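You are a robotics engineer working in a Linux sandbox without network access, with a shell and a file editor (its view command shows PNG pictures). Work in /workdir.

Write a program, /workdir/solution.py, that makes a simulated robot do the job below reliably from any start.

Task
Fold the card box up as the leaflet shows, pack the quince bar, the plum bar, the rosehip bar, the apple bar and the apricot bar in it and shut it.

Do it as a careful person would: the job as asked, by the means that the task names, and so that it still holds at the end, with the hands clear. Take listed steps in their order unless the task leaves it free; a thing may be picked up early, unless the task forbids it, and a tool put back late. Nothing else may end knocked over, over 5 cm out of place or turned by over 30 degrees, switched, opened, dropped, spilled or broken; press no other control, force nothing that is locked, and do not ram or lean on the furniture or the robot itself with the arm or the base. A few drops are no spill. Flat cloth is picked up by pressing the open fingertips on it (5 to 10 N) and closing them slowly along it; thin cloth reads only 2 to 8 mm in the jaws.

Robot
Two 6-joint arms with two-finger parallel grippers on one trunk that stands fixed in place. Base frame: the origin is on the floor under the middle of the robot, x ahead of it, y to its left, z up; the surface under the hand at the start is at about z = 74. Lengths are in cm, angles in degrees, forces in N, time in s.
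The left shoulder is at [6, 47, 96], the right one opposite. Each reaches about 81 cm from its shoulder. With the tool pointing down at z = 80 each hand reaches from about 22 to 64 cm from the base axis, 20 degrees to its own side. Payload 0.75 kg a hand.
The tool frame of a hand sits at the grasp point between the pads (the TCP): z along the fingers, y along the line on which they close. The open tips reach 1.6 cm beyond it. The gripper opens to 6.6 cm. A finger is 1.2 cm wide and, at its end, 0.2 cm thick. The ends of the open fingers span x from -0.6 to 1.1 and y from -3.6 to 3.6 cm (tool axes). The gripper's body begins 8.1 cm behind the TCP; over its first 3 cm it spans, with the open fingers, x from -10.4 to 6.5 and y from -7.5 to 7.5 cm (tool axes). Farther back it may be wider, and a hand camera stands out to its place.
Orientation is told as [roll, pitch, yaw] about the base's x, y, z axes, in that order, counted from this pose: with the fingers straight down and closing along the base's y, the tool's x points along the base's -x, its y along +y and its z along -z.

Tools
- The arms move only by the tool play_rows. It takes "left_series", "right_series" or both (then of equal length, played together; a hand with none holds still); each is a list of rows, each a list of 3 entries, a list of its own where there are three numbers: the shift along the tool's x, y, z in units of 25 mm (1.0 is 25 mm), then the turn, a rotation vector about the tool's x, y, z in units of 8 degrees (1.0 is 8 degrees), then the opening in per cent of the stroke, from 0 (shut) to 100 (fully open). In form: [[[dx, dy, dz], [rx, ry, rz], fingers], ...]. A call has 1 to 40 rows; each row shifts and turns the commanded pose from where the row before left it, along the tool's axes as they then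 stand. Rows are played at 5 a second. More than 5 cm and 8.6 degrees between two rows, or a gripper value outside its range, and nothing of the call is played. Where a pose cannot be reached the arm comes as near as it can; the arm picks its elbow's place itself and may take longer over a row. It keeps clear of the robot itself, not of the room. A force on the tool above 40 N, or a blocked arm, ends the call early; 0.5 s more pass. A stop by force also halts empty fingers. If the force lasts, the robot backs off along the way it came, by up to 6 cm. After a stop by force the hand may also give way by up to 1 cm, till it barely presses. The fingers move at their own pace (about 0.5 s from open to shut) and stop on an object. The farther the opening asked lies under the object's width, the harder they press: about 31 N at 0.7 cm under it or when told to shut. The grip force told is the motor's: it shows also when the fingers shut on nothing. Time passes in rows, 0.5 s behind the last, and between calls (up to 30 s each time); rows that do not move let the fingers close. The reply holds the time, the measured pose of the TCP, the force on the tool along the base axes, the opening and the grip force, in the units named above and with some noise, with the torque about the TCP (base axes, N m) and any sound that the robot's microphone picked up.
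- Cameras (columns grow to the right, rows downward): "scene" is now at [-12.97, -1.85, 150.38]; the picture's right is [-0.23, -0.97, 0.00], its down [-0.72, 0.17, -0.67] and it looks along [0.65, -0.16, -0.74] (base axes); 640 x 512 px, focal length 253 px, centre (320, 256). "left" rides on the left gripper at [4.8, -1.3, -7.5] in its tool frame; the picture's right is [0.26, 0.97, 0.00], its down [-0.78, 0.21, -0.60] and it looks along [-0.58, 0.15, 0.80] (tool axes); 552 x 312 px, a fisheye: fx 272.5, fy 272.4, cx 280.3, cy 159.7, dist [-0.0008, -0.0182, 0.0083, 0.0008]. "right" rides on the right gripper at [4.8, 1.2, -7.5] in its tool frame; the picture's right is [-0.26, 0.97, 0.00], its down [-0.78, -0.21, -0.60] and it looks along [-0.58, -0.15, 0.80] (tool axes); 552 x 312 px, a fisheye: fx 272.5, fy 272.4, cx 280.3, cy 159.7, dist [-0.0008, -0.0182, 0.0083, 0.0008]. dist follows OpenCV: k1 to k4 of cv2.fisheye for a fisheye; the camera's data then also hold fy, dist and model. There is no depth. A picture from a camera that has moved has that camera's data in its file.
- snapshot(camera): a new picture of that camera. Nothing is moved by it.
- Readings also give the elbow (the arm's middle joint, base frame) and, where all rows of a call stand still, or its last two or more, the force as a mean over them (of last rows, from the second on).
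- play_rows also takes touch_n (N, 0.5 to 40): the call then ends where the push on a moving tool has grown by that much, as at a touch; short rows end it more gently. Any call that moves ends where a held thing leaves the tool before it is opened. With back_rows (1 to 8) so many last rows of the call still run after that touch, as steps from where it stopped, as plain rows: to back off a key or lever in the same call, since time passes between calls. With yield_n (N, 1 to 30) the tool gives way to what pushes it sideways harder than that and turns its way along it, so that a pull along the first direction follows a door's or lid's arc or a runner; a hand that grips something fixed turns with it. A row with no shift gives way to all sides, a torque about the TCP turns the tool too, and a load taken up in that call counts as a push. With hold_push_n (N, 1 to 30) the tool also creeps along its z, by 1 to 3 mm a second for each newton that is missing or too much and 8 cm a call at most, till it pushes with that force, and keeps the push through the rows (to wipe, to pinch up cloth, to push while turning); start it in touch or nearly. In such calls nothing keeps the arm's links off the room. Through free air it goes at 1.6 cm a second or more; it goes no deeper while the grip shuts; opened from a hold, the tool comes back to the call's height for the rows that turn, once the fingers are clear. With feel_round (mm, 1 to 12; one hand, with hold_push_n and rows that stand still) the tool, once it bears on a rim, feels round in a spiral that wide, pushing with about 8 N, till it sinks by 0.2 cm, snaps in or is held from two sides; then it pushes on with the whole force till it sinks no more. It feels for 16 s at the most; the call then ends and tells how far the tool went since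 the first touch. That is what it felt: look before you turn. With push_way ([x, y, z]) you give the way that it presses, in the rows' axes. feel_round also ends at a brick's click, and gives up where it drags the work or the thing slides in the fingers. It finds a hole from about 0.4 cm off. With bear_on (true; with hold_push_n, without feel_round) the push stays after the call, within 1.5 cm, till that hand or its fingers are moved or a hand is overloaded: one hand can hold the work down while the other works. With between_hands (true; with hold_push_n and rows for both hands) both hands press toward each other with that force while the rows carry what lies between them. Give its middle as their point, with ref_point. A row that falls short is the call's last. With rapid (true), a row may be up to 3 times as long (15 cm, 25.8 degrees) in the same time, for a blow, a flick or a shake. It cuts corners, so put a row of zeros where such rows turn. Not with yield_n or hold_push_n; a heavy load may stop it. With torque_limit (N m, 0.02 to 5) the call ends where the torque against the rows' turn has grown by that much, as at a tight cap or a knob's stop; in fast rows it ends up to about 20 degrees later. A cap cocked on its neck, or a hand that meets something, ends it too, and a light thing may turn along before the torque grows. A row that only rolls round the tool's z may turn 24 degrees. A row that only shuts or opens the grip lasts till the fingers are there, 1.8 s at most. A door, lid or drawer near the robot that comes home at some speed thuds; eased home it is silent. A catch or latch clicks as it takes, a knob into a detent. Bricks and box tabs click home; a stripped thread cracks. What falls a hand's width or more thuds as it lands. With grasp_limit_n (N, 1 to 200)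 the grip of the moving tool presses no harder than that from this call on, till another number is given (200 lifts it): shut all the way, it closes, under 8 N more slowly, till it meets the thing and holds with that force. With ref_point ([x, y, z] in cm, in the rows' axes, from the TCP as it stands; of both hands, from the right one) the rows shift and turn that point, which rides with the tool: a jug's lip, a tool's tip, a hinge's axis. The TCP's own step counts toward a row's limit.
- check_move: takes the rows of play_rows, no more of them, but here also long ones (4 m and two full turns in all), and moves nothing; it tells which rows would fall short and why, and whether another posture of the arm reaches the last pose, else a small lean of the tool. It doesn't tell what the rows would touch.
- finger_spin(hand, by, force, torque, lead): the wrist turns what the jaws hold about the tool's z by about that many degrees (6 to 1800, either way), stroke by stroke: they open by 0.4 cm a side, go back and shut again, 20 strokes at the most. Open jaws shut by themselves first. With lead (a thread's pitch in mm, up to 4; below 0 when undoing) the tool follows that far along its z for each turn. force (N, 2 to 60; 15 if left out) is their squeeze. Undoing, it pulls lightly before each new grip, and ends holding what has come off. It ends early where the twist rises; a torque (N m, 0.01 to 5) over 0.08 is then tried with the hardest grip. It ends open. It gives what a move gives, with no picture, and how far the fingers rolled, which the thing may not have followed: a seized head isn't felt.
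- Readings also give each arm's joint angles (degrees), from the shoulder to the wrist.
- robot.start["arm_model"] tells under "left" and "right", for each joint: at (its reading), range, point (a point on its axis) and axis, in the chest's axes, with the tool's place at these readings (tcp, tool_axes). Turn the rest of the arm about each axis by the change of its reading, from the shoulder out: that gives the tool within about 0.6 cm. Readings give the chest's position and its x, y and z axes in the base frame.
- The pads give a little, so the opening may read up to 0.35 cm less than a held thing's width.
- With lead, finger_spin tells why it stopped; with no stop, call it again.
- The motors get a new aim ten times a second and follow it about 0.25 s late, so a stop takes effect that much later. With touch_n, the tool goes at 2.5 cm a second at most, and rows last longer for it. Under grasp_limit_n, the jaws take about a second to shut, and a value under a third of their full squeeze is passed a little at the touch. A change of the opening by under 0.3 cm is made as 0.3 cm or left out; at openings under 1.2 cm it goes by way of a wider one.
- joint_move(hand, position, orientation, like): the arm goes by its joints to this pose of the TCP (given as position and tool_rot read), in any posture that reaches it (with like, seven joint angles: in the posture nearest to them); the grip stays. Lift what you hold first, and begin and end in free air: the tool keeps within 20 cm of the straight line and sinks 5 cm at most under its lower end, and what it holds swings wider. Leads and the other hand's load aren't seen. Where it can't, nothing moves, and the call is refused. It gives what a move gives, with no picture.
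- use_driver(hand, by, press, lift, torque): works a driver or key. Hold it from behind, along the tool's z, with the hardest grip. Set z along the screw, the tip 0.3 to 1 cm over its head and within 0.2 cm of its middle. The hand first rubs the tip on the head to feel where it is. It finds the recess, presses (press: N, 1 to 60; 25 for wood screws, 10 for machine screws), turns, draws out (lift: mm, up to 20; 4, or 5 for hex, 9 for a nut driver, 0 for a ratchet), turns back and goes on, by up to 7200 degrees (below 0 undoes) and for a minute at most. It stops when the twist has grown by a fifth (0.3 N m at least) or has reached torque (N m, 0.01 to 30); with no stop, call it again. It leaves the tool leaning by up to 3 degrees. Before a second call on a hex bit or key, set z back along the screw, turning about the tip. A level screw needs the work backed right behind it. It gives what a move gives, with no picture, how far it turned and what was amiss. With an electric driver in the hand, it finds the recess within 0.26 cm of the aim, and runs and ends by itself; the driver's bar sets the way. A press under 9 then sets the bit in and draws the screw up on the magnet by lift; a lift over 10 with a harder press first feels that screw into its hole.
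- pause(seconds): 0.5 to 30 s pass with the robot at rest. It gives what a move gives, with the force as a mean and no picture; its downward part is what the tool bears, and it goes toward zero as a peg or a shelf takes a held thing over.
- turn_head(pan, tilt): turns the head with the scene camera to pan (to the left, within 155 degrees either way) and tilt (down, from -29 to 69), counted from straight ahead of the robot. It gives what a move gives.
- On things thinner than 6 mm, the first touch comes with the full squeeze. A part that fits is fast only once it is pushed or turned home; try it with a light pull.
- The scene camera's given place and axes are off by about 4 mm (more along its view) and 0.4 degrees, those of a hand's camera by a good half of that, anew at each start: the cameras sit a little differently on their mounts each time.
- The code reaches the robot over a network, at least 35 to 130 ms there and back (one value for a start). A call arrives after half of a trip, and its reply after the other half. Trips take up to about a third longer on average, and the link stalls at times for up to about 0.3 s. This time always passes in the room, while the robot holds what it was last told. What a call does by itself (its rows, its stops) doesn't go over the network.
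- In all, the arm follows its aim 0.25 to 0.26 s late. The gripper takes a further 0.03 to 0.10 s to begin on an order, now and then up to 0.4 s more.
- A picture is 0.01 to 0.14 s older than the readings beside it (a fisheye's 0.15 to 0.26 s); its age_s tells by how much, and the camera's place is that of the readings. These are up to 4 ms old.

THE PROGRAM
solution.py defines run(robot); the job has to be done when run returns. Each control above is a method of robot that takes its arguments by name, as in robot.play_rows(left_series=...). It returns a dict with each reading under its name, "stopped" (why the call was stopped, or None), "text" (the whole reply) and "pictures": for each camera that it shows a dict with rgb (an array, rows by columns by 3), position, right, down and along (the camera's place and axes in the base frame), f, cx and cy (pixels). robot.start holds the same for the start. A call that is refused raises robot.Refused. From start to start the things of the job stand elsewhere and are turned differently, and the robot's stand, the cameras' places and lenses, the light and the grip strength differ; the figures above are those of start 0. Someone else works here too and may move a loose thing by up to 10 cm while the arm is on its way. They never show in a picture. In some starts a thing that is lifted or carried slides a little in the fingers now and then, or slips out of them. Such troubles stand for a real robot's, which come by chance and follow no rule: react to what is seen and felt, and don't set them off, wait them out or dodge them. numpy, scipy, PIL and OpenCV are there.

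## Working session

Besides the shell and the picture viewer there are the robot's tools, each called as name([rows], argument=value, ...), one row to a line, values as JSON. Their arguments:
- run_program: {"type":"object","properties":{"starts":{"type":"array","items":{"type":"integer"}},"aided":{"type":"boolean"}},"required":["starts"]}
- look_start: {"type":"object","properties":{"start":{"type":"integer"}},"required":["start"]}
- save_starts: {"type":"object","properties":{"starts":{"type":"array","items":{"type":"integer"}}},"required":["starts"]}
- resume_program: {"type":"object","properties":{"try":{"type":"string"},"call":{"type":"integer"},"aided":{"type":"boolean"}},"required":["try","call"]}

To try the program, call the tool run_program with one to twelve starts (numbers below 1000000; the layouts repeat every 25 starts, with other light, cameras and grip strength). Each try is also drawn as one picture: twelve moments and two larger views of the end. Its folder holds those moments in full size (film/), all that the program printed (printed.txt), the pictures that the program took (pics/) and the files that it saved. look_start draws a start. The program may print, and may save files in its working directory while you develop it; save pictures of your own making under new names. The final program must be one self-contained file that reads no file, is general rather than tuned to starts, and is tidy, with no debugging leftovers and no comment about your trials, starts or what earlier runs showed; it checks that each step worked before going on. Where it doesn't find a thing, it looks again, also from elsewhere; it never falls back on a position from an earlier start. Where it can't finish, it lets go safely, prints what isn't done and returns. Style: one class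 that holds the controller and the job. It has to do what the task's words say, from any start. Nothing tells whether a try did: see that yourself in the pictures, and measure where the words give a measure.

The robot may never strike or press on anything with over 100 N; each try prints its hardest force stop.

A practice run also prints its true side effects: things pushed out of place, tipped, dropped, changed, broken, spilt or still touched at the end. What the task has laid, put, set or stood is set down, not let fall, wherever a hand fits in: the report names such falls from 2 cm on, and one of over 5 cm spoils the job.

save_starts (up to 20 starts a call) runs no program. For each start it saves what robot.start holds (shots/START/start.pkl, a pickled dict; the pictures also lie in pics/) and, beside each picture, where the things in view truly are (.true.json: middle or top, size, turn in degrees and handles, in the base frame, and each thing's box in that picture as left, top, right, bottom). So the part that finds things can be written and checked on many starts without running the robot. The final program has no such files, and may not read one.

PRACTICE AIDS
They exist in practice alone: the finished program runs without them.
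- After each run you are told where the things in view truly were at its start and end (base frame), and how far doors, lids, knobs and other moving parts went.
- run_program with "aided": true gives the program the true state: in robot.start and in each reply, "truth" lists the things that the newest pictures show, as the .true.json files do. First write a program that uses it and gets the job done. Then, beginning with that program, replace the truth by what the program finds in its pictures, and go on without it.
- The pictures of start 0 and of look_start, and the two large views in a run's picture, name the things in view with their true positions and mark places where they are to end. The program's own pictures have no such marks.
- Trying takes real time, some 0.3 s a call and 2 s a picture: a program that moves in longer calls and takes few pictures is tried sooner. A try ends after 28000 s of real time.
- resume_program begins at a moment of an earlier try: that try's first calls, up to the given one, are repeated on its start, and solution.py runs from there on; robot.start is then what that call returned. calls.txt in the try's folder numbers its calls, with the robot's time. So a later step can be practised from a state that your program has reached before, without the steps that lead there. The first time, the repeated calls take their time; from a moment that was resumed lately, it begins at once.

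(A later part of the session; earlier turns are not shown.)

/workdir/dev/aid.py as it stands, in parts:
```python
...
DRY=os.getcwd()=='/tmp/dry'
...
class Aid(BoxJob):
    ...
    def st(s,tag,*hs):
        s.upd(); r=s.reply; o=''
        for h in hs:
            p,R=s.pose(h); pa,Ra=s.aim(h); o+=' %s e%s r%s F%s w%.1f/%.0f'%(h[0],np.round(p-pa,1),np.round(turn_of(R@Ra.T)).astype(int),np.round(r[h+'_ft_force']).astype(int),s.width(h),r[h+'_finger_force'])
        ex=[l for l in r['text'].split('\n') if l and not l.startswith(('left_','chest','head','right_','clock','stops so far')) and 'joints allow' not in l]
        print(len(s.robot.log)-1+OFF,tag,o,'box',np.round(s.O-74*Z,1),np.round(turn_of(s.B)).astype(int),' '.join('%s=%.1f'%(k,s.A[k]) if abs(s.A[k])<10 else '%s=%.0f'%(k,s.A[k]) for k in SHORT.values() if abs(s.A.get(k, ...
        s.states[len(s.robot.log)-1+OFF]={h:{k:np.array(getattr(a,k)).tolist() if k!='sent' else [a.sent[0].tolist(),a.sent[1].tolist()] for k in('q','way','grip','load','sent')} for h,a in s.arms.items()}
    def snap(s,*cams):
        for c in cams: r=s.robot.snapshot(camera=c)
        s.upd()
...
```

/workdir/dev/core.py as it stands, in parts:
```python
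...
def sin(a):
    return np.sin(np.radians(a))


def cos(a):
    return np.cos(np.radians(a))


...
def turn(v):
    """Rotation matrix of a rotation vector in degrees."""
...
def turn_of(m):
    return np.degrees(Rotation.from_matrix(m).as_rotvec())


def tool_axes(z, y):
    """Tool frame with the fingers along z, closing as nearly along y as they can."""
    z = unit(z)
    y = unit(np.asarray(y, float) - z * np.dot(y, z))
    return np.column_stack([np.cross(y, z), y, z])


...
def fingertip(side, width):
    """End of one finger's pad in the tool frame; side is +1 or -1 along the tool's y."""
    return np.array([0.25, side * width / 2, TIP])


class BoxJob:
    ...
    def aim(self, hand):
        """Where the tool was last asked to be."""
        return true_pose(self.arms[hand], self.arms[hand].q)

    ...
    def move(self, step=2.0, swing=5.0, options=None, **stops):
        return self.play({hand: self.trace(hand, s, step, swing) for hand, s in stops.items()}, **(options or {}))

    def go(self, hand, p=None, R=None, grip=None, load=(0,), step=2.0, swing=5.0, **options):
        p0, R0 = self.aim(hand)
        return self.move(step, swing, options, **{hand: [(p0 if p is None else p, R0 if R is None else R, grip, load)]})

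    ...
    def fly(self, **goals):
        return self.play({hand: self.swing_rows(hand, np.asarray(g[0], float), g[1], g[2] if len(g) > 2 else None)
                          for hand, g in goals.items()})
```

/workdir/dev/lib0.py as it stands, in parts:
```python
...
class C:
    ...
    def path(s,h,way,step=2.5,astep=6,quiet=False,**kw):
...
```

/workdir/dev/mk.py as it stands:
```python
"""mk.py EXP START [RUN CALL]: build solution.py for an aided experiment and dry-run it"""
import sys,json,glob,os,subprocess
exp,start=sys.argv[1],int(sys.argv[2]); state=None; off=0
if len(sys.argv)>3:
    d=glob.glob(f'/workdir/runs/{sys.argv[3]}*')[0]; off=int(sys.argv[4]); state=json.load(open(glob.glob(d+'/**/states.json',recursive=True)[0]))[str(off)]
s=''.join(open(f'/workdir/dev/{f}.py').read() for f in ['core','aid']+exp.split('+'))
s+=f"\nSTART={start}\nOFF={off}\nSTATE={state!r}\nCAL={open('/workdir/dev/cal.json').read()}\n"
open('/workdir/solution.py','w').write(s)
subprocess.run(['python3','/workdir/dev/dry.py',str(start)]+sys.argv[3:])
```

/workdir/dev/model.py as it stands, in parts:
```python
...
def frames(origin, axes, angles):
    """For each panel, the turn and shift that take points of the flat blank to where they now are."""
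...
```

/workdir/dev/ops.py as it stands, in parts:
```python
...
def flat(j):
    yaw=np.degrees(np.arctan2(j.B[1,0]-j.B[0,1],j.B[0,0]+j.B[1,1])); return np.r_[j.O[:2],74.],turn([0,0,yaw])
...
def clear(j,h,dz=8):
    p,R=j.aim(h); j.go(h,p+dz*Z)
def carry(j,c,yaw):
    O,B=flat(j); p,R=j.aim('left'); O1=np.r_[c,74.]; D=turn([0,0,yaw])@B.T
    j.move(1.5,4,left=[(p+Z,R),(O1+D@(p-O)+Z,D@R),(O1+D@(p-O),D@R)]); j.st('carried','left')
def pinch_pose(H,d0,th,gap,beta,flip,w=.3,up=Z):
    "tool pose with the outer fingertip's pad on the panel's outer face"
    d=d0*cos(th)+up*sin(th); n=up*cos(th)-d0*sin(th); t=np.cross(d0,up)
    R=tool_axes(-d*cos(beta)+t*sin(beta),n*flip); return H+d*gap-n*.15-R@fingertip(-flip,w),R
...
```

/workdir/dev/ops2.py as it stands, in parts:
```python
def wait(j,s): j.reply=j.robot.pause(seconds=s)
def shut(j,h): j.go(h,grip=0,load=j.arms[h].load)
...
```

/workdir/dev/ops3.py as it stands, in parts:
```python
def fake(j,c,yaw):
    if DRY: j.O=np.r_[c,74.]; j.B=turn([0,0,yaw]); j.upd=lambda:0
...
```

```bash
cd /workdir
cat > dev/ops5.py <<'E'

def place(j,c,yaw): carry(j,c,yaw); j.snap('scene'); fake(j,c,yaw)
def grab(j,lean=15):
    O,B=flat(j); R=tool_axes(B@(-Z*cos(lean)+X*sin(lean)),B@Y); p=O+B@[0,9.33,1.5]-R@fingertip(0,0)
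    j.fly(left=(p+5*Z,R,55)); j.go('left',p); shut(j,'left'); j.st('grabbed','left')
def crease(j,H,d0,piv,roll,beta=0,flip=1,th0=38,th1=140,gap=1.0,top=175,r=2.1,hold_s=6):
    h='right'; O,B=flat(j); pl,Rl=j.aim('left'); H=np.array([*H,.15]); d0=np.array([*d0,0.]); piv=O+B@[*piv,0]
    def lifted(t):
        D=turn(B@np.cross(d0,Z)*roll*t); return piv+D@(pl-piv),D@Rl,piv+D@(O-piv),D@B
    def at(O,B,th,w=.3,gap=gap,dz=0):
        p,R=pinch_pose(O+B@(H+dz*Z),B@d0,th,gap,beta,flip,.3,B@Z); return p-R[:,1]*flip*(w-.3)/2,R
    p1,R1,O1,B1=lifted(1); p,R=at(O1,B1,th0,5)
    j.move(left=[lifted(t)[:2] for t in(.3,.6,1)]); j.fly(right=(p-R[:,2]*6+2*Z,R,75)); j.snap('scene'); j.st('rolled','left'); print('   expect',np.round(O1-74*Z,1),np.round(turn_of(B1)))
    drop=0
    if not DRY:
        O1,B1=j.O,j.B; F=frames(O1,B1,{'back wall':j.A['B'],'lid':j.A['Lid']})['lid']; O1,B1=F[1],F[0]
    p,R=at(O1,B1,th0,5,dz=.7)
    j.move(1.,right=[(p+B1@d0*4.5+B1@Z*1.5,R),(p,R)]); j.st('insert',h)
    j.move(.5,right=[(*at(O1,B1,th0,1.5),23)]); shut(j,h); j.st('close','left',h)
    L=[];Rr=[]
    for t in np.linspace(0,1,12)[1:]:
        a,b,O2,B2=lifted(1-t); L.append((a,b)); Rr.append(at(O2,B2,th0+(90-th0)*t,dz=.2))
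    j.move(3,8,left=L,right=Rr); j.st('down','left',h)
    j.go(h,grip=25); j.go(h,*at(O,B,90,gap=r)); shut(j,h); j.st('seated',h)
    j.move(right=[at(O,B,t,gap=r) for t in np.linspace(90,th1,11)[1:]]); j.st('fold','left',h)
    D=B@d0
    def fork(t,tool,w,N):
        R=at(O,B,tool)[1]; n=Z*cos(t)-D*sin(t); return O+B@H+(D*cos(t)+Z*sin(t))*r-n*.15-R@fingertip(-flip,w),R,w/.066,n*N
    j.move(.3,right=[fork(th1+3,th1,1.3,3),fork(150,th1,1.3,4)]); j.st('fork',h)
    j.move(.5,5,right=[fork(150,120,1.8,4),fork(152,100,2.8,4)]); j.st('upright',h)
    j.move(.3,right=[fork(top,100,2.8,5)]); j.st('press',h); wait(j,hold_s); j.st('held')
    j.move(1,right=[fork(150,100,2.8,2),fork(120,100,2.8,0),fork(85,100,2.8,0)]); clear(j,h,5); j.snap('scene'); j.st('free',h)
E
cat > dev/g1.py <<'E'
def main(j):
    j.snap('scene'); j.go('right'); clear(j,'right',14); grab(j)
    place(j,(36,-4),10)
    crease(j,(-8.71,-23),(-1,0),(11.9,0),20,beta=-10,flip=-1,top=165)
    crease(j,(0,-32.1),(0,-1),(0,9.82),10,beta=0,flip=1)
    place(j,(35,-4),-3)
    crease(j,(8.71,-23),(1,0),(-9.3,0),20,beta=-10,flip=1,top=165)
E
python3 dev/mk.py model+ops+ops2+ops3+ops5+g1 13 050 125
```

```text
dry ok 40 lines {'right': 55.1, 'rightq5': 6, 'left': 57.1, 'leftq5': 34}
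  WARN far left @main:487/grab:458 -0.1
  WARN q5 right @main:492/crease:478 6.0
  WARN q5 right @main:492/crease:483 5.8
```

```bash
cd /workdir; sed -i 's/place(j,(35,-4),-3)/place(j,(38,-4),-12)/' dev/g1.py; python3 dev/mk.py model+ops+ops2+ops3+ops5+g1 13 050 125
```

```text
dry ok 40 lines {'right': 52.7, 'rightq5': 9, 'left': 57.1, 'leftq5': 34}
  WARN far left @main:487/grab:458 -0.1
  WARN q5 right @main:492/crease:478 10.8
  WARN q5 right @main:492/crease:483 9.5
```

resume_program(try="050_start13", call=125, aided=true)

```text
start 13: the program ran to its end; ended at 390 s after 64 calls; force stops 0; side effects: lt box front is still touched; lt box inner is still touched; picture: runs/051_start13/film.png
truly, at the start (base frame, cm): card box middle [39.9, -11.9, 74.1], turned -167.0 degrees; quince bar middle [30.2, 12.1, 74.9], turned -94.0 degrees; card box inside top [40.0, -12.0, 74.3], turned -167.0 degrees; plum bar middle [52.4, 24.4, 74.9], turned -158.0 degrees; rosehip bar middle [45.9, 14.6, 74.9], turned -54.0 degrees; apple bar middle [32.7, 23.3, 74.9], turned -172.0 degrees; apricot bar middle [59.1, -1.7, 74.9], turned -130.0 degrees; card box right front ear middle [26.3, -2.9, 74.1], turned to 0.0 degrees (shut 90.0, open 0.0); card box front wall middle [37.2, -0.5, 74.1], turned to -0.0 degrees (shut 90.0, open 0.0); card box wall top middle [36.7, 1.9, 74.1], turned to 0.0 degrees (shut 90.0, open 0.0); card box right side middle [29.0, -14.5, 74.1], turned to 0.0 degrees (shut 90.0, open 0.0); card box inner wall middle [36.1, 4.1, 74.1], turned to 0.0 degrees (shut 90.0, open 0.0); card box left front ear middle [48.1, 2.3, 74.1], turned to 0.0 degrees (shut 90.0, open 0.0); card box right back ear middle [31.7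, -25.8, 74.1], turned to 0.0 degrees (shut 90.0, open 0.0); card box left side middle [50.8, -9.3, 74.1], turned to 0.0 degrees (shut 90.0, open 0.0); card box back wall middle [42.6, -23.3, 74.1], turned to -0.0 degrees (shut 90.0, open 0.0)
truly, at the end (base frame, cm): card box middle [37.5, -4.0, 74.3], turned 166.0 degrees; quince bar middle [30.2, 12.1, 74.9], turned -94.0 degrees; card box inside top [37.5, -4.2, 74.4], turned 166.0 degrees; plum bar middle [52.4, 24.4, 74.9], turned -158.0 degrees; rosehip bar middle [45.8, 14.8, 74.9], turned -52.0 degrees; apple bar middle [32.7, 23.3, 74.9], turned -172.0 degrees; apricot bar middle [59.1, -1.7, 74.9], turned -130.0 degrees; card box inner wall middle [39.7, 4.7, 76.6], turned to 99.8 degrees (shut 90.0, open 0.0); card box front wall middle [39.8, 5.4, 76.4], turned to 89.5 degrees (shut 90.0, open 0.0); card box wall top middle [39.7, 5.0, 78.5], turned to 80.7 degrees (shut 90.0, open 0.0); card box left front ear middle [46.2, 3.5, 76.5], turned to 89.5 degrees (shut 90.0, open 0.0); card box left lid wing middle [40.9, -28.7, 75.7], turned to 71.7 degrees (shut 90.0, open 0.0); card box lid middle [32.0, -26.3, 74.2], turned to 0.1 degrees (shut 90.0, open 0.0); card box right side middle [28.6, -1.8, 76.3], turned to 88.6 degrees (shut 90.0, open 0.0); card box left side middle [46.4, -6.2, 76.3], turned to 88.6 degrees (shut 90.0, open 0.0); card box left back ear middle [41.9, -14.8, 76.3], turned to 87.7 degrees (shut 90.0, open 0.0)
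truly, parts that move: card box right front ear turns from 90 (shut) to 0 (open) degrees: 0 at the start, 0 to 0 on the way, 0 at the end; card box front wall turns from 90 (shut) to 0 (open) degrees: -0 at the start, -0 to 90.6 on the way, 89.5 at the end; card box wall top turns from 90 (shut) to 0 (open) degrees: 0 at the start, 0 to 96.5 on the way, 80.7 at the end; card box right side turns from 90 (shut) to 0 (open) degrees: 0 at the start, 0 to 90 on the way, 88.6 at the end; card box inner wall turns from 90 (shut) to 0 (open) degrees: 0 at the start, 0 to 107.2 on the way, 99.8 at the end; card box left front ear turns from 90 (shut) to 0 (open) degrees: 0 at the start, 0 to 89.5 on the way, 89.5 at the end; card box right back ear turns from 90 (shut) to 0 (open) degrees: 0 at the start, 0 to 88.6 on the way, 88.5 at the end; card box left side turns from 90 (shut) to 0 (open) degrees: 0 at the start, 0 to 90 on the way, 88.6 at the end
=90 T=81 I=100 B=0.5 RW=96 LW=1.4 Fl=162
165 press  r e[-0.1  0.3  0.3] r[1 1 0] F[-14  -9  18] w2.9/0 box [36.6 -3.6  0.1] [ 0  0 10] R=89 L=89 RB=89 LB=88 F=90 T=81 I=100 B=0.5 RW=96 LW=1.4 Fl=168
166 held  box [36.7 -3.6  0.1] [ 1  0 10] R=89 L=89 RB=89 LB=88 F=90 T=81 I=100 B=0.5 RW=96 LW=1.4 Fl=168
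169 free  r e[ 0.1  0.3 -0.1] r[1 0 0] F[-1  0 -7] w2.9/0 box [36.4 -3.9  0.1] [ 1  0 10] R=89 L=89 RB=88 LB=88 F=90 T=81 I=100 B=0.5 RW=96 LW=1.4 Fl=100
170 carried  l e[ 0.2 -0.  -0.2] r[0 0 0] F[-4  4  3] w0.8/33 box [37.9 -3.9  0.2] [  0   0 -12] R=89 L=89 RB=88 LB=88 F=90 T=81 I=100 B=0.5 RW=96 LW=1.4 Fl=100
174 rolled  l e[ 0.1  0.1 -0.3] r[0 0 0] F[ 7 -9 -5] w0.8/33 box [37.2 -3.7  3. ] [ -1 -19 -12] R=89 L=89 RB=88 LB=88 F=90 T=81 I=100 B=0.5 RW=96 LW=-1.0 Fl=100
   expect [37.4 -3.8  3.2] [ -2. -20. -12.]
175 insert  r e[-0.1  0.3 -0.3] r[1 1 0] F[15  3 -6] w4.9/0 box [37.2 -3.7  3.1] [ -1 -19 -12] R=89 L=89 RB=88 LB=88 F=90 T=81 I=100 B=0.5 RW=96 LW=-1.0 Fl=100
177 close  l e[-0.1  0.1 -0.3] r[0 0 0] F[ 4 -6 -6] w0.8/33 r e[-0.3  0.2 -0.1] r[1 1 0] F[6 0 0] w0.2/33 box [36.9 -3.6  2.9] [  0 -16 -12] R=89 L=89 RB=88 LB=88 F=90 T=81 I=100 B=0.5 Lid=0.9 RW=96 LW=36 Fl=100
178 down  l e[0.2 0.  0.1] r[0 0 0] F[-10  12   3] w0.8/34 r e[-0.1  0.3  0.5] r[1 0 0] F[5 0 5] w0.2/33 box [37.9 -3.9  0.4] [  0   2 -12] R=89 L=89 RB=88 LB=88 F=90 T=81 I=100 B=0.5 RW=96 LW=90 Fl=100
181 seated  r e[-0.2  0.2 -0. ] r[1 1 0] F[3 0 1] w0.2/33 box [37.8 -4.   0.3] [  1   0 -12] R=89 L=89 RB=88 LB=88 F=90 T=81 I=100 B=0.5 Lid=0.5 RW=96 LW=88 Fl=100
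182 fold  l e[ 0.2 -0.2  0. ] r[0 0 0] F[-4  5  2] w0.8/33 r e[0.1 0.4 0.1] r[1 1 0] F[3 1 5] w0.2/33 box [37.9 -4.   0.2] [  1   0 -12] R=89 L=89 RB=88 LB=88 F=90 T=81 I=100 Lid=0.7 RW=96 LW=138 Fl=100
183 fork  r e[0.1 0.3 0.2] r[1 0 0] F[ 5 -2  5] w1.3/0 box [37.7 -4.   0.2] [  1   0 -13] R=89 L=89 RB=88 LB=88 F=90 T=81 I=100 Lid=0.8 RW=96 LW=132 Fl=100
184 upright  r e[-0.   0.2  0. ] r[0 0 0] F[-4 -3  5] w2.6/2 box [37.3 -3.9  0.2] [  1   0 -15] R=89 L=89 RB=88 LB=88 F=90 T=81 I=100 Lid=0.6 RW=96 LW=99 Fl=100
185 press  r e[-0.1  0.1  0. ] r[0 1 0] F[ 5 -1 11] w2.6/1 box [37.2 -3.9  0.2] [  1   0 -16] R=89 L=89 RB=88 LB=88 F=90 T=81 I=100 Lid=0.5 RW=96 LW=95 Fl=100
186 held  box [37.2 -3.9  0.2] [  1   0 -16] R=89 L=89 RB=88 LB=88 F=90 T=81 I=100 Lid=0.4 RW=96 LW=90 Fl=100
189 free  r e[0.1 0.2 0.1] r[1 0 0] F[-2 -1 -7] w2.9/0 box [37.5 -4.   0.2] [  1   0 -14] R=89 L=89 RB=88 LB=88 F=90 T=81 I=100 RW=96 LW=72 Fl=100
```

```bash
cd /workdir; head -24 runs/051*/printed.txt | cut -c1-200 | sed 's/R=89 L=89 RB=8. LB=88 F=.. T=.. I=[0-9]*//'
```

```text
131 grabbed  l e[-0.  -0.  -0.3] r[0 0 0] F[ 4 -7  5] w0.8/33 box [36.9 -9.8  0.1] [ 0  0 -5] 
132 carried  l e[ 0.1  0.1 -0.2] r[0 0 0] F[0 0 3] w0.8/33 box [36.2 -3.8  0.1] [ 0  0 10] 
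136 rolled  l e[ 0.2 -0.1 -0.2] r[0 0 0] F[-7  9  2] w0.8/33 box [37.1 -3.8  4.2] [-2 20 10]  RW=0.3
   expect [36.9 -3.7  4.1] [-2. 20. 10.]
137 insert  r e[0.2 0.3 0.1] r[1 0 0] F[-5 -5  4] w5.0/0 box [37.1 -3.9  4.2] [-2 20 10]  B=-0.4 RW=0.3
139 close  l e[ 0.4  0.1 -0.1] r[0 0 0] F[-6  8  1] w0.8/33 r e[0.3 0.3 0.2] r[1 0 0] F[-2  0  0] w0.3/33 box [37.5 -3.6  4. ] [ 0 19 11]  Lid=1.8 RW=29
140 down  l e[ 0.2  0.3 -0.3] r[0 0 0] F[ 2 -1  4] w0.8/33 r e[0.5 0.4 0.8] r[ 1 -1  0] F[-8 -7 17] w0.2/33 box [36.5 -3.6  0.1] [ 0 -1 11]  RW=88
143 seated  r e[0.4 0.3 0.3] r[1 0 0] F[2 1 0] w0.2/33 box [36.3 -3.8  0.1] [ 0  0 11]  B=0.4 Lid=0.8 RW=88
144 fold  l e[ 0.1  0.1 -0.3] r[0 0 0] F[1 0 4] w0.8/34 r e[0.4 0.3 0.2] r[ 1 -1  0] F[-8 -5  4] w0.2/33 box [36.3 -3.8  0. ] [ 0  0 11]  RW=138
145 fork  r e[0.3 0.3 0.2] r[1 0 0] F[-14  -6  13] w1.3/0 box [36.3 -3.7  0.1] [ 0  0 11]  RW=143
146 upright  r e[0.1 0.2 0.1] r[1 0 1] F[5 5 1] w2.6/2 box [36.3 -3.7  0. ] [ 0  0 11]  RW=143
147 press  r e[0.1 0.2 0.1] r[1 0 1] F[-11  -6  10] w2.6/2 box [36.3 -3.7  0.1] [ 0  0 11]  RW=160
148 held  box [36.4 -3.7  0. ] [ 0  0 11]  RW=162
151 free  r e[0.1 0.3 0.1] r[1 0 0] F[-2 -1 -6] w2.9/0 box [36.4 -3.7  0.1] [ 0  0 11]  RW=96
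154 rolled  l e[ 0.   0.1 -0.4] r[ 1  0 -1] F[ 4 -9 -5] w0.8/33 box [36.1 -3.6  1.5] [-9 -1 10]  Lid=-1.0 RW=96
   expect [36.3 -3.6  1.7] [-10.  -1.  11.]
155 insert  r e[-0.2  0.4 -0.2] r[1 0 0] F[ 3 -1  4] w5.0/0 box [36.1 -3.5  1.5] [-9 -1 10]  Lid=-1.0 RW=96 LW=1.4
157 close  l e[ 0.1  0.4 -0.4] r[1 0 0] F[ 2 -4 -5] w0.8/33 r e[ 0.   0.1 -0.1] r[1 0 0] F[ 6 -3 -1] w0.6/8 box [36.1 -3.3  1.4] [-8 -1 10]  Lid=1.0 RW=96 LW=1.4 F
158 down  l e[ 0.5  0.5 -0.2] r[1 0 1] F[-7 15  4] w0.8/33 r e[ 0.3 -0.2  0.1] r[1 0 0] F[-9 -7  6] w0.5/4 box [36.7 -3.4  0.1] [ 1  0 11]  RW=96 LW=1.4 Fl=76
161 seated  r e[0.2 0.1 0. ] r[1 0 0] F[ 2 -2  1] w0.2/33 box [36.7 -3.5  0.1] [ 1  0 11]  Lid=2.4 RW=96 LW=1.4 Fl=86
162 fold  l e[ 0.5  0.3 -0.1] r[1 0 0] F[-3 11  4] w0.8/33 r e[ 0.3 -0.4  0. ] r[ 1  0 -1] F[ -8 -11   5] w0.2/33 box [36.7 -3.5  0.2] [ 1  0 11]  B=0.6 Lid=1.4 RW
163 fork  r e[ 0.2 -0.1  0.1] r[ 1  0 -1] F[ -5 -12  14] w1.2/0 box [36.7 -3.6  0.2] [ 1  0 10]  B=0.6 RW=96 LW=1.4 Fl=146
164 upright  r e[-0.2  0.4 -0.2] r[ 1  1 -1] F[ 8  1 -3] w2.6/2 box [36.6 -3.6  0.1] [ 0  0 10]  B=0.5 RW=96 LW=1.4 Fl=162
165 press  r e[-0.1  0.3  0.3] r[1 1 0] F[-14  -9  18] w2.9/0 box [36.6 -3.6  0.1] [ 0  0 10]  B=0.5 RW=96 LW=1.4 Fl=168
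```

```bash
cd /workdir; cat >> dev/ops5.py <<'E'
def clamp(j,H,d0,flip,A=3.9,N=12,path=((15,6.2),(22,5.0),(27,3.6),(27,2.4),(25,1.5)),hold_s=6,beta=0):
    h='right'; O,B=flat(j); D=B@[*d0,0]; H=O+B@[*H,.15]
    def at(tau,w,dz=0,N=0):
        R=pinch_pose(H,D,90+tau,1,beta,flip)[1]; return H-D*A+Z*(.15+dz)-R@fingertip(flip,w),R,w/.066,-N*Z
    p,R,g,_=at(*path[0],6); j.fly(right=(p,R,g)); j.move(1.,right=[at(*path[0],1),at(*path[0]),at(*path[0],0,N)]); j.st('anchor',h)
    for a,b in zip(path,path[1:]):
        j.move(.3,2,right=[at(*b,0,N)]); j.st('w%.1f'%b[1],h)
    wait(j,hold_s); j.st('held')
    j.move(.6,right=[at(*path[1],0,N),at(*path[0],0,N),at(*path[0],5)]); j.snap('scene'); j.st('free',h)
def lid_tip(O,B,g,l,r,off=0):
    F=frames(O,B,{'back wall':g,'lid':l})['lid']; return F[0]@[0,-13.74-r,-off]+F[1]
def lid_up(j):
    h='right'; O,B=flat(j); pl,Rl=j.aim('left'); piv=O+B@[0,9.82,0]; D=turn(B@X*-10); v=B@Y
    R=tool_axes(v*sin(45)-Z*cos(45),-B@X); at=lambda P:(P-R@fingertip(0,0),R)
    j.move(left=[(piv+D@(pl-piv),D@Rl)]); j.fly(right=(*at(O+B@[0,-37,8]),0)); j.move(right=[at(O+B@[0,-36,2]),at(O+B@[0,-30,2.5])]); j.st('under',h)
    j.move(1.,left=[(pl,Rl)],right=[at(lid_tip(O,B,10,5,16.5,.5))]); j.st('lowered',h)
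    for a,b in((10,50),(50,90)):
        j.move(right=[at(lid_tip(O,B,g,10,16,.5)) for g in np.linspace(a,b,9)[1:]]); j.st('up%d'%b,h)
    return at
def lid_shut(j):
    h='right'; O,B=flat(j); v=B@Y
    def at(l,g=90,r=15,off=.3):
        t=np.interp(l,(10,80),(45,20)); R=tool_axes(v*sin(t)-Z*cos(t),-B@X); return lid_tip(O,B,g,l,r,off)-R@fingertip(0,0),R
    j.move(right=[at(l) for l in np.linspace(10,40,7)[1:]]); j.st('l40',h)
    j.go('left',grip=45); p,R=j.aim('left'); j.move(left=[(p+4*Z,R),(p+4*Z+8*v,R)]); j.st('left off')
    for a,b in((40,70),(70,78),(78,83),(83,90),(90,92)):
        j.move(1.,right=[at(l) for l in np.linspace(a,b,4)[1:]]); j.st('l%d'%b,h)
    j.snap('scene','left'); wait(j,8); j.st('held',h); clear(j,h,10); j.snap('scene'); j.st('free'); wait(j,10); j.snap('scene','left'); j.st('later')
E
cat > dev/g2.py <<'E'
def main(j):
    j.snap('scene'); clamp(j,(8.71,-23),(1,0),1,beta=-10); place(j,(38,-8),0); lid_up(j); lid_shut(j)
E
python3 dev/mk.py model+ops+ops2+ops3+ops5+g2 13 051 189
```

```text
dry ok 23 lines {'right': 50.8, 'rightq5': 11, 'left': 52.2, 'leftq5': 36}
  WARN q5 right @main:515/clamp:492 10.7
  WARN q5 right @main:515/clamp:494 10.6
  WARN hands @main:515/lid_shut:510 1.6
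  WARN hands @main:515/lid_shut:512 -0.7
  WARN hands @lid_shut:513/clear:351 -0.7
```

```bash
cd /workdir; sed -i 's/(p+4\*Z+8\*v,R)/(p+4*Z+13*v,R)/' dev/ops5.py; python3 dev/mk.py model+ops+ops2+ops3+ops5+g2 13 051 189
```

```text
dry ok 23 lines {'right': 50.8, 'rightq5': 11, 'left': 52.2, 'leftq5': 36}
  WARN q5 right @main:515/clamp:492 10.7
  WARN q5 right @main:515/clamp:494 10.6
  WARN hands @main:515/lid_shut:510 1.6
```

resume_program(try="051_start13", call=189, aided=true)

```text
start 13: the program ran to its end; ended at 456 s after 34 calls; force stops 0; side effects: none; picture: runs/052_start13/film.png
truly, at the start (base frame, cm): card box middle [39.9, -11.9, 74.1], turned -167.0 degrees; quince bar middle [30.2, 12.1, 74.9], turned -94.0 degrees; card box inside top [40.0, -12.0, 74.3], turned -167.0 degrees; plum bar middle [52.4, 24.4, 74.9], turned -158.0 degrees; rosehip bar middle [45.9, 14.6, 74.9], turned -54.0 degrees; apple bar middle [32.7, 23.3, 74.9], turned -172.0 degrees; apricot bar middle [59.1, -1.7, 74.9], turned -130.0 degrees; card box right front ear middle [26.3, -2.9, 74.1], turned to 0.0 degrees (shut 90.0, open 0.0); card box front wall middle [37.2, -0.5, 74.1], turned to -0.0 degrees (shut 90.0, open 0.0); card box wall top middle [36.7, 1.9, 74.1], turned to 0.0 degrees (shut 90.0, open 0.0); card box right side middle [29.0, -14.5, 74.1], turned to 0.0 degrees (shut 90.0, open 0.0); card box inner wall middle [36.1, 4.1, 74.1], turned to 0.0 degrees (shut 90.0, open 0.0); card box left front ear middle [48.1, 2.3, 74.1], turned to 0.0 degrees (shut 90.0, open 0.0); card box right back ear middle [31.7, -25.8, 74.1], turned to 0.0 degrees (shut 90.0, open 0.0); card box left side middle [50.8, -9.3, 74.1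], turned to 0.0 degrees (shut 90.0, open 0.0); card box back wall middle [42.6, -23.3, 74.1], turned to -0.0 degrees (shut 90.0, open 0.0)
truly, at the end (base frame, cm): card box middle [38.3, -7.8, 74.1], turned -179.0 degrees; quince bar middle [30.2, 12.1, 74.9], turned -94.0 degrees; card box inside top [38.3, -7.9, 74.3], turned -179.0 degrees; plum bar middle [52.4, 24.4, 74.9], turned -158.0 degrees; rosehip bar middle [45.8, 14.8, 74.9], turned -52.0 degrees; apple bar middle [32.7, 23.3, 74.9], turned -172.0 degrees; apricot bar middle [59.1, -1.7, 74.9], turned -130.0 degrees; card box wall top middle [38.1, 1.6, 78.3], turned to 80.5 degrees (shut 90.0, open 0.0); card box front wall middle [38.1, 1.9, 76.2], turned to 89.3 degrees (shut 90.0, open 0.0); card box inner wall middle [38.1, 1.2, 76.3], turned to 98.4 degrees (shut 90.0, open 0.0); card box left side middle [47.5, -7.6, 76.2], turned to 88.6 degrees (shut 90.0, open 0.0); card box right side middle [29.1, -8.0, 76.2], turned to 88.6 degrees (shut 90.0, open 0.0); card box left back ear middle [45.4, -17.0, 76.2], turned to 87.7 degrees (shut 90.0, open 0.0); card box back wall middle [38.6, -19.5, 74.2], turned to 0.0 degrees (shut 90.0, open 0.0); card box lid middle [38.8, -29.7, 78.2], turned to 26.3 degrees (shut 90.0, open 0.0); card box right lid wing middle [30.3, -29.5, 79.8], turned to 95.5 degrees (shut 90.0, open 0.0)
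truly, parts that move: card box right front ear turns from 90 (shut) to 0 (open) degrees: 0 at the start, 0 to 90 on the way, 89.5 at the end; card box front wall turns from 90 (shut) to 0 (open) degrees: -0 at the start, -0 to 90.6 on the way, 89.3 at the end; card box wall top turns from 90 (shut) to 0 (open) degrees: 0 at the start, 0 to 80.9 on the way, 80.5 at the end; card box right side turns from 90 (shut) to 0 (open) degrees: 0 at the start, 0 to 88.6 on the way, 88.6 at the end; card box inner wall turns from 90 (shut) to 0 (open) degrees: 0 at the start, 0 to 100.1 on the way, 98.4 at the end; card box left front ear turns from 90 (shut) to 0 (open) degrees: 0 at the start, 0 to 90 on the way, 89.5 at the end; card box right back ear turns from 90 (shut) to 0 (open) degrees: 0 at the start, 0 to 88.6 on the way, 88.5 at the end; card box left side turns from 90 (shut) to 0 (open) degrees: 0 at the start, 0 to 88.6 on the way, 88.6 at the end
=89 RF=90 LF=90 LB=88 F=90 T=81 I=100 B=0.4 LW=140 Fl=100
199 free  r e[0.2 0.3 0.2] r[1 0 0] F[-2  1 -8] w6.2/0 box [37.5 -4.   0.1] [  1   0 -14] R=89 L=89 RF=90 LF=90 LB=88 F=90 T=81 I=100 B=0.4 LW=83 Fl=100
200 carried  l e[ 0.   0.  -0.2] r[0 0 0] F[-3  6  4] w0.8/33 box [38.  -7.8  0.1] [ 0 -1  1] R=89 L=89 RF=90 LF=90 LB=88 F=90 T=81 I=100 B=0.3 RW=96 LW=83 Fl=100
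204 under  r e[ 0.5 -0.7 -0. ] r[ 1  0 -2] F[  7 -11  -6] w0.0/26 box [38.6 -6.9  1.5] [-9  0  1] R=89 L=89 RF=90 LF=90 LB=88 F=90 T=81 I=100 B=0.3 Lid=-3.6 RW=96 LW=83 Fl=86
205 lowered  r e[ 0.4 -0.3 -0. ] r[ 1  0 -1] F[ 6 -7 -7] w0.0/26 box [38.7 -7.   0.1] [0 0 1] R=89 L=89 RF=90 LF=90 LB=88 F=91 T=81 I=100 B=0.3 Lid=9.3 RW=96 LW=83 Fl=86
206 up50  r e[0.2 0.  0.1] r[1 0 0] F[-1 -2 -7] w0.0/26 box [38.4 -7.7  0.3] [-1  0  1] R=89 L=89 RF=90 LF=90 LB=88 F=90 T=81 I=100 B=0.3 Lid=49 RW=96 LW=83 Fl=86
207 up90  r e[0.1 0.1 0.3] r[1 0 0] F[-9 -5 -1] w0.0/26 box [38.3 -7.7  0.1] [0 0 1] R=89 L=89 RF=90 LF=90 RB=88 LB=88 F=90 T=81 I=100 Lid=49 RW=96 LW=83 Fl=86
208 l40  r e[0.2 0.1 0.2] r[0 0 0] F[-8 -8 -1] w0.0/26 box [38.3 -7.8  0.1] [0 0 1] R=89 L=89 RF=90 LF=90 RB=88 LB=88 F=90 T=81 I=100 Lid=49 RW=96 LW=83 Fl=86
210 left off  box [38.3 -7.8  0. ] [0 0 1] R=89 L=89 RF=90 LF=90 RB=88 LB=88 F=89 T=80 I=98 Lid=49 RW=96 LW=83 Fl=86
211 l70  r e[0.1 0.1 0.2] r[0 0 1] F[ -9 -10   0] w0.0/26 box [38.3 -7.8  0. ] [0 0 1] R=89 L=89 RF=90 LF=90 RB=88 LB=88 F=89 T=80 I=98 Lid=49 RW=96 LW=83 Fl=86
212 l78  r e[0.  0.  0.2] r[0 0 0] F[ -9 -10   1] w0.0/26 box [38.3 -7.8  0. ] [0 0 1] R=89 L=89 RF=90 LF=90 RB=88 LB=88 F=89 T=80 I=98 Lid=49 RW=96 LW=83 Fl=86
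213 l83  r e[0.2 0.2 0.2] r[0 0 0] F[ -9 -10   2] w0.0/25 box [38.3 -7.8  0. ] [0 0 1] R=89 L=89 RF=90 LF=90 RB=88 LB=88 F=89 T=80 I=98 Lid=49 RW=96 LW=83 Fl=86
214 l90  r e[0.1 0.2 0.3] r[1 0 0] F[0 2 5] w0.0/25 box [38.3 -7.8  0. ] [0 0 1] R=89 L=89 RF=90 LF=90 RB=88 LB=88 F=89 T=80 I=98 Lid=49 RW=96 LW=83 Fl=86
215 l92  r e[0.  0.  0.1] r[0 0 0] F[2 1 4] w0.0/26 box [38.3 -7.8  0. ] [0 0 1] R=89 L=89 RF=90 LF=90 RB=88 LB=88 F=89 T=80 I=98 Lid=49 RW=96 LW=83 Fl=86
218 held  r e[-0.1 -0.  -0.2] r[0 1 0] F[ 1 -1  4] w0.0/26 box [38.3 -7.8  0. ] [0 0 1] R=89 L=89 RF=90 LF=90 RB=88 LB=88 F=89 T=80 I=98 Lid=49 RW=96 LW=83 Fl=86
220 free  box [38.3 -7.8  0. ] [0 0 1] R=89 L=89 RF=90 LF=90 RB=88 LB=88 F=89 T=80 I=98 Lid=49 RW=96 LW=83 Fl=86
223 later  box [38.3 -7.8  0. ] [0 0 1] R=89 L=89 RF=90 LF=90 RB=88 LB=88 F=89 T=80 I=98 Lid=49 RW=96 LW=83 Fl=86
```

```bash
cd /workdir; cat > dev/pr.sh <<'E'
#!/bin/bash
# pr.sh RUN [from] [to]: printed lines without the tray's angles
sed -n "${2:-1},${3:-\$}p" /workdir/runs/$1*/printed.txt | sed -E 's/ (R|L|RF|LF|RB|LB)=(8[6-9]|9[01])//g; s/ F=(8[89]|9[01]) T=(79|8[0-2]) I=(9[7-9]|10[01])//' | cut -c1-220
E
chmod +x dev/pr.sh; dev/pr.sh 052 1 8
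```

```text
192 anchor  r e[-0.2  0.1  0.1] r[0 1 0] F[-2  0 16] w6.1/0 box [37.5 -4.   0.2] [  1   0 -14] LW=72 Fl=100
193 w5.0  r e[-0.   0.   0.1] r[ 1  1 -1] F[6 3 3] w5.0/0 box [37.6 -4.   0.2] [  1   0 -13] B=0.4 LW=91 Fl=100
194 w3.6  r e[ 0.3 -0.2  0.1] r[ 1  1 -2] F[ 4 -3 13] w3.5/0 box [37.5 -4.   0.2] [  1   0 -14] B=0.4 LW=106 Fl=100
195 w2.4  r e[ 0.7 -0.3  0.2] r[ 1  1 -1] F[ 9 -1 11] w2.4/1 box [37.4 -4.   0.2] [  1   0 -15] B=0.4 LW=120 Fl=100
196 w1.5  r e[ 0.8 -0.3  0.2] r[ 1  0 -2] F[ 0 -5  7] w1.6/4 box [37.3 -3.9  0.2] [  1   0 -15] B=0.4 LW=140 Fl=100
197 held  box [37.3 -3.9  0.1] [  0   0 -15] B=0.4 LW=140 Fl=100
199 free  r e[0.2 0.3 0.2] r[1 0 0] F[-2  1 -8] w6.2/0 box [37.5 -4.   0.1] [  1   0 -14] B=0.4 LW=83 Fl=100
200 carried  l e[ 0.   0.  -0.2] r[0 0 0] F[-3  6  4] w0.8/33 box [38.  -7.8  0.1] [ 0 -1  1] B=0.3 RW=96 LW=83 Fl=100
```

View /workdir/runs/052_start13/film.png

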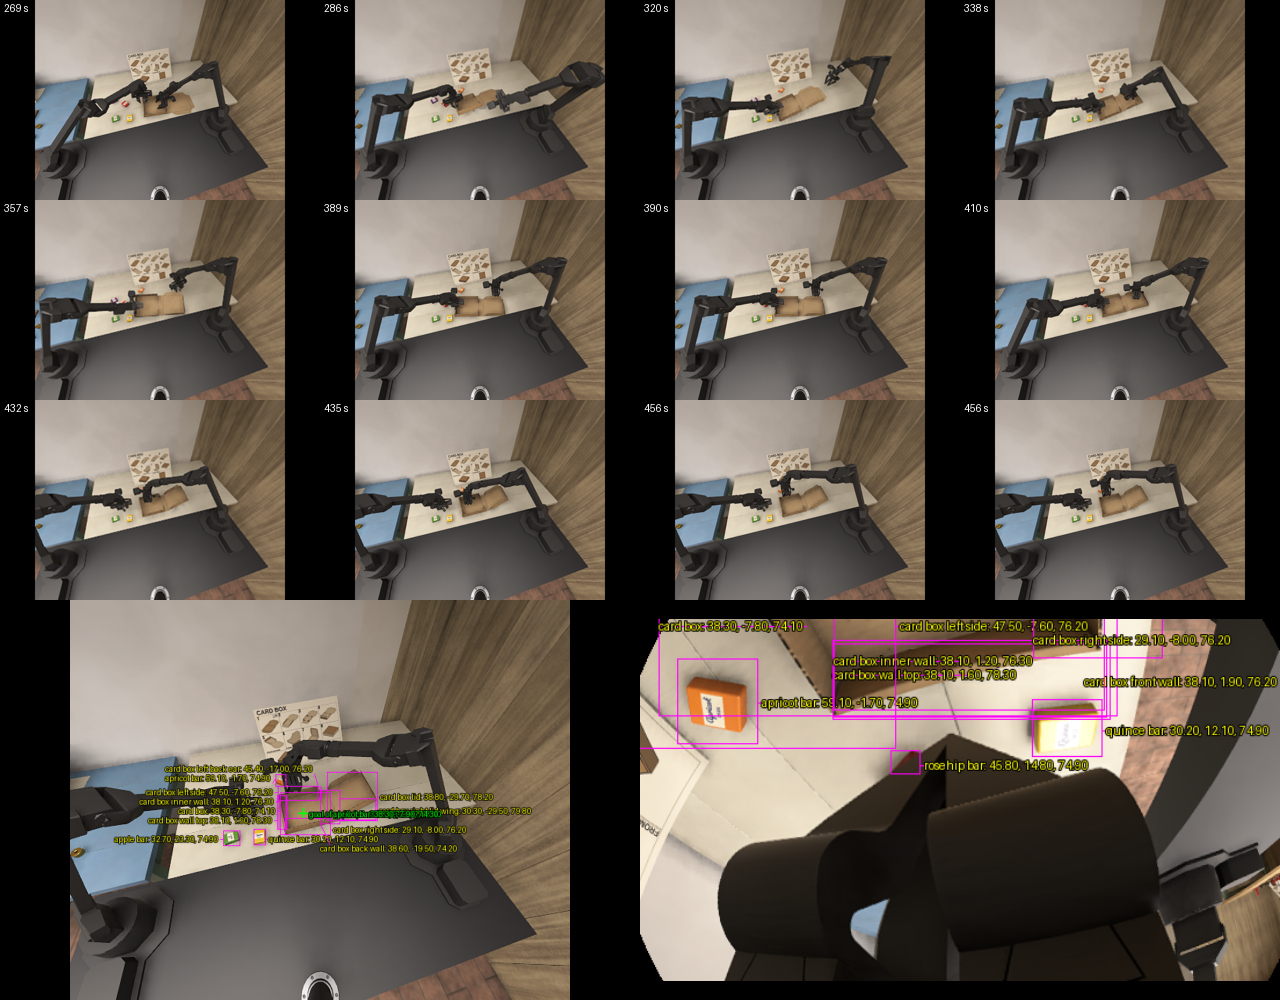

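```bash
cd /workdir; python3 - <<'E'
s=open('dev/ops5.py').read()
s=s.replace("return H-D*A+Z*(.15+dz)-R@fingertip(flip,w),R,w/.066,-N*Z","return H-D*A+Z*(.15+dz)-R@fingertip(flip,w),R,w/.066,-N*(Z+D*.25)").replace("A=3.9,N=12","A=4.0,N=17")
a=s.index('def lid_up'); 
s=s[:a]+'''def lid_up(j):
    h='right'; O,B=flat(j); pl,Rl=j.aim('left'); piv=O+B@[0,9.82,0]; D=turn(B@X*-10); v=B@Y
    def at(P,e):
        R=tool_axes(v*cos(e)-Z*sin(e),Z); return P-R@fingertip(-1,6.6),R,100
    clear(j,h,6); j.fly(right=at(O+B@[0,-38,12],25)); j.move(left=[(piv+D@(pl-piv),D@Rl)],right=[at(O+B@[0,-37,3.5],25)]); j.move(right=[at(O+B@[0,-28.5,3.5],25)]); j.st('under',h)
    j.move(1.,left=[(pl,Rl)],right=[at(lid_tip(O,B,18,5,14.8,.3),25)]); j.st('lowered',h)
    for a,b in((18,50),(50,90)):
        j.move(right=[at(lid_tip(O,B,g,10,np.interp(g,(18,90),(14.8,16)),.3),np.interp(g,(30,90),(25,45))) for g in np.linspace(a,b,9)[1:]]); j.snap('scene'); j.st('up%d'%b,h)
def lid_shut(j):
    h='right'; O,B=flat(j); v=B@Y
    def at(l,g=90,r=15,off=.3):
        e=np.interp(l,(10,80),(45,70)); R=tool_axes(v*cos(e)-Z*sin(e),Z); w=np.interp(l,(10,40),(6.6,6.6)); return lid_tip(O,B,g,l,r,off)-R@fingertip(-1,w),R
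    j.move(right=[at(l) for l in np.linspace(10,40,7)[1:]]); j.snap('scene'); j.st('l40',h)
    j.go('left',grip=45); p,R=j.aim('left'); j.move(left=[(p+4*Z,R),(p+4*Z+16*v,R)]); j.st('left off')
    for a,b in((40,70),(70,78),(78,83),(83,90),(90,92)):
        j.move(1.,right=[at(l) for l in np.linspace(a,b,4)[1:]]); j.st('l%d'%b,h)
    j.snap('scene','left'); wait(j,8); j.st('held',h); clear(j,h,10); j.snap('scene'); j.st('free'); wait(j,10); j.snap('scene','left'); j.st('later')
'''
open('dev/ops5.py','w').write(s)
E
python3 dev/mk.py model+ops+ops2+ops3+ops5+g2 13 052 199
```

```text
dry ok 23 lines {'right': 53.4, 'rightq5': 10, 'left': 52.2, 'leftq5': 36}
  WARN q5 right @main:515/clamp:492 10.6
  WARN q5 right @main:515/clamp:494 10.0
  WARN hands @main:515/lid_shut:510 1.7
```

resume_program(try="052_start13", call=199, aided=true)

```text
start 13: the program ran to its end; ended at 477 s after 38 calls; force stops 0; side effects: lt box lid is still touched; picture: runs/053_start13/film.png
truly, at the start (base frame, cm): card box middle [39.9, -11.9, 74.1], turned -167.0 degrees; quince bar middle [30.2, 12.1, 74.9], turned -94.0 degrees; card box inside top [40.0, -12.0, 74.3], turned -167.0 degrees; plum bar middle [52.4, 24.4, 74.9], turned -158.0 degrees; rosehip bar middle [45.9, 14.6, 74.9], turned -54.0 degrees; apple bar middle [32.7, 23.3, 74.9], turned -172.0 degrees; apricot bar middle [59.1, -1.7, 74.9], turned -130.0 degrees; card box right front ear middle [26.3, -2.9, 74.1], turned to 0.0 degrees (shut 90.0, open 0.0); card box front wall middle [37.2, -0.5, 74.1], turned to -0.0 degrees (shut 90.0, open 0.0); card box wall top middle [36.7, 1.9, 74.1], turned to 0.0 degrees (shut 90.0, open 0.0); card box right side middle [29.0, -14.5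, 74.1], turned to 0.0 degrees (shut 90.0, open 0.0); card box inner wall middle [36.1, 4.1, 74.1], turned to 0.0 degrees (shut 90.0, open 0.0); card box left front ear middle [48.1, 2.3, 74.1], turned to 0.0 degrees (shut 90.0, open 0.0); card box right back ear middle [31.7, -25.8, 74.1], turned to 0.0 degrees (shut 90.0, open 0.0); card box left side middle [50.8, -9.3, 74.1], turned to 0.0 degrees (shut 90.0, open 0.0); card box back wall middle [42.6, -23.3, 74.1], turned to -0.0 degrees (shut 90.0, open 0.0)
truly, at the end (base frame, cm): card box middle [38.4, -6.1, 74.1], turned -178.0 degrees; quince bar middle [30.2, 12.1, 74.9], turned -94.0 degrees; plum bar middle [52.4, 24.4, 74.9], turned -158.0 degrees; rosehip bar middle [45.8, 14.8, 74.9], turned -52.0 degrees; apple bar middle [32.7, 23.3, 74.9], turned -172.0 degrees; apricot bar middle [59.1, -1.7, 74.9], turned -130.0 degrees; card box lid flap middle [38.2, -0.9, 87.5], turned to 97.3 degrees (shut 90.0, open 0.0); card box lid middle [38.5, -9.1, 83.6], turned to 64.4 degrees (shut 90.0, open 0.0); card box wall top middle [38.0, 3.2, 78.3], turned to 80.4 degrees (shut 90.0, open 0.0); card box left lid wing middle [46.9, -7.7, 82.5], turned to 99.9 degrees (shut 90.0, open 0.0); card box right lid wing middle [29.9, -8.3, 82.5], turned to 95.5 degrees (shut 90.0, open 0.0); card box front wall middle [38.0, 3.6, 76.2], turned to 89.4 degrees (shut 90.0, open 0.0); card box inner wall middle [38.1, 2.9, 76.4], turned to 98.5 degrees (shut 90.0, open 0.0); card box left side middle [47.6, -5.8, 76.2], turned to 89.1 degrees (shut 90.0, open 0.0); card box right side middle [29.2, -6.5, 76.2], turned to 89.1 degrees (shut 90.0, open 0.0); card box back wall middle [38.7, -16.1, 76.2], turned to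 79.6 degrees (shut 90.0, open 0.0)
truly, parts that move: card box right front ear turns from 90 (shut) to 0 (open) degrees: 0 at the start, 0 to 0 on the way, 0 at the end; card box front wall turns from 90 (shut) to 0 (open) degrees: -0 at the start, -0 to 90.6 on the way, 89.4 at the end; card box wall top turns from 90 (shut) to 0 (open) degrees: 0 at the start, 0 to 81.4 on the way, 80.4 at the end; card box right side turns from 90 (shut) to 0 (open) degrees: 0 at the start, 0 to 89.1 on the way, 89.1 at the end; card box inner wall turns from 90 (shut) to 0 (open) degrees: 0 at the start, 0 to 99.8 on the way, 98.5 at the end; card box left front ear turns from 90 (shut) to 0 (open) degrees: 0 at the start, 0 to 90 on the way, 89.5 at the end; card box right back ear turns from 90 (shut) to 0 (open) degrees: 0 at the start, 0 to 0 on the way, 0 at the end; card box left side turns from 90 (shut) to 0 (open) degrees: 0 at the start, 0 to 89.1 on the way, 89.1 at the end
-4.   0.1] [  0   0 -14] R=89 L=89 LF=90 F=90 T=81 I=100 B=0.3 LW=155 Fl=100
206 w1.5  r e[-0.   0.1  0.1] r[ 2  1 -1] F[ -6 -11  17] w1.4/0 box [37.6 -4.   0.1] [  0   0 -14] R=89 L=89 LF=90 F=90 T=81 I=100 B=0.3 LW=168 Fl=100
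207 held  box [37.6 -4.   0.1] [  0   0 -14] R=89 L=89 LF=90 F=90 T=81 I=100 B=0.3 LW=168 Fl=100
209 free  r e[0.3 0.3 0.2] r[1 0 0] F[-1  1 -7] w6.2/0 box [37.6 -3.9  0.1] [  0   0 -14] R=89 L=89 LF=90 F=90 T=81 I=100 B=0.3 LW=100 Fl=100
210 carried  l e[ 0.   0.2 -0.3] r[1 0 0] F[-6 10  5] w0.8/33 box [38.  -7.8  0.1] [0 0 1] R=89 L=89 LF=90 F=90 T=81 I=100 RW=96 LW=100 Fl=100
215 under  r e[ 0.   0.5 -0. ] r[1 0 0] F[ 7 -3 -8] w6.6/0 box [38.  -7.6  1.6] [-9  0  1] R=89 L=89 LF=90 F=90 T=81 I=100 Lid=-1.2 RW=96 LW=100 Fl=100
216 lowered  r e[0.2 0.3 0.1] r[1 0 0] F[ 7 -3 -8] w6.6/1 box [38.3 -7.9  0.5] [-1  0  2] R=89 L=89 LF=90 F=90 T=81 I=100 Lid=9.5 RW=96 LW=100 Fl=100
218 up50  r e[ 0.2 -0.   0.1] r[1 0 0] F[-2 -2 -7] w6.6/0 box [38.4 -8.1  0.8] [-2  0  2] R=89 L=89 LF=90 F=91 T=81 I=99 Lid=13 RW=96 LW=100 Fl=100
220 up90  r e[ 0.2 -0.1  0.2] r[1 0 0] F[-8 -6 -2] w6.6/0 box [38.4 -8.1  0.6] [-2  0  2] R=89 L=89 LF=90 F=90 T=81 I=100 Lid=11 RW=96 LW=100 Fl=100
222 l40  r e[ 0.3 -0.2  0.2] r[1 0 0] F[ -9 -10  -1] w6.6/1 box [38.4 -8.   0.5] [-1  0  2] R=89 L=89 LF=90 F=90 T=81 I=100 Lid=37 RW=96 LW=100 Fl=100
224 left off  box [38.3 -6.5  0. ] [0 0 2] R=89 L=89 LF=90 F=89 T=80 I=98 Lid=33 RW=96 LW=100 Fl=97
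225 l70  r e[ 0.2 -0.   0.4] r[0 0 0] F[ -9 -12   0] w6.6/0 box [38.3 -6.5  0. ] [0 0 2] R=89 L=89 LF=90 F=89 T=80 I=98 Lid=64 RW=96 LW=100 Fl=97
226 l78  r e[0.2 0.1 0.4] r[0 0 0] F[-10 -13   1] w6.6/0 box [38.3 -6.5  0. ] [0 0 2] R=89 L=89 LF=90 F=89 T=80 I=98 Lid=73 RW=96 LW=100 Fl=97
227 l83  r e[0.2 0.2 0.5] r[0 0 0] F[-7 -8  3] w6.6/0 box [38.4 -6.4  0. ] [0 0 2] R=89 L=89 LF=90 F=89 T=80 I=98 Lid=78 RW=96 LW=100 Fl=97
228 l90  r e[0.1 0.1 0.3] r[0 0 0] F[2 1 4] w6.6/0 box [38.4 -6.4  0. ] [0 0 2] R=89 L=89 LF=90 F=89 T=80 I=98 Lid=87 RW=96 LW=100 Fl=97
229 l92  r e[0.1 0.  0.2] r[0 1 0] F[-3 -4  5] w6.6/0 box [38.4 -6.4  0. ] [0 0 2] R=89 L=89 LF=90 F=89 T=80 I=98 Lid=90 RW=96 LW=100 Fl=97
232 held  r e[-0. -0.  0.] r[0 1 0] F[-2 -1  3] w6.6/0 box [38.4 -6.4  0. ] [0 0 2] R=89 L=89 LF=90 F=89 T=80 I=98 Lid=91 RW=96 LW=100 Fl=97
234 free  box [38.4 -6.1  0. ] [0 0 2] R=89 L=89 LF=90 F=89 T=80 I=98 Lid=65 RW=96 LW=100 Fl=97
237 later  box [38.4 -6.1  0. ] [0 0 2] R=89 L=89 LF=90 F=89 T=80 I=98 Lid=64 RW=96 LW=100 Fl=97
```

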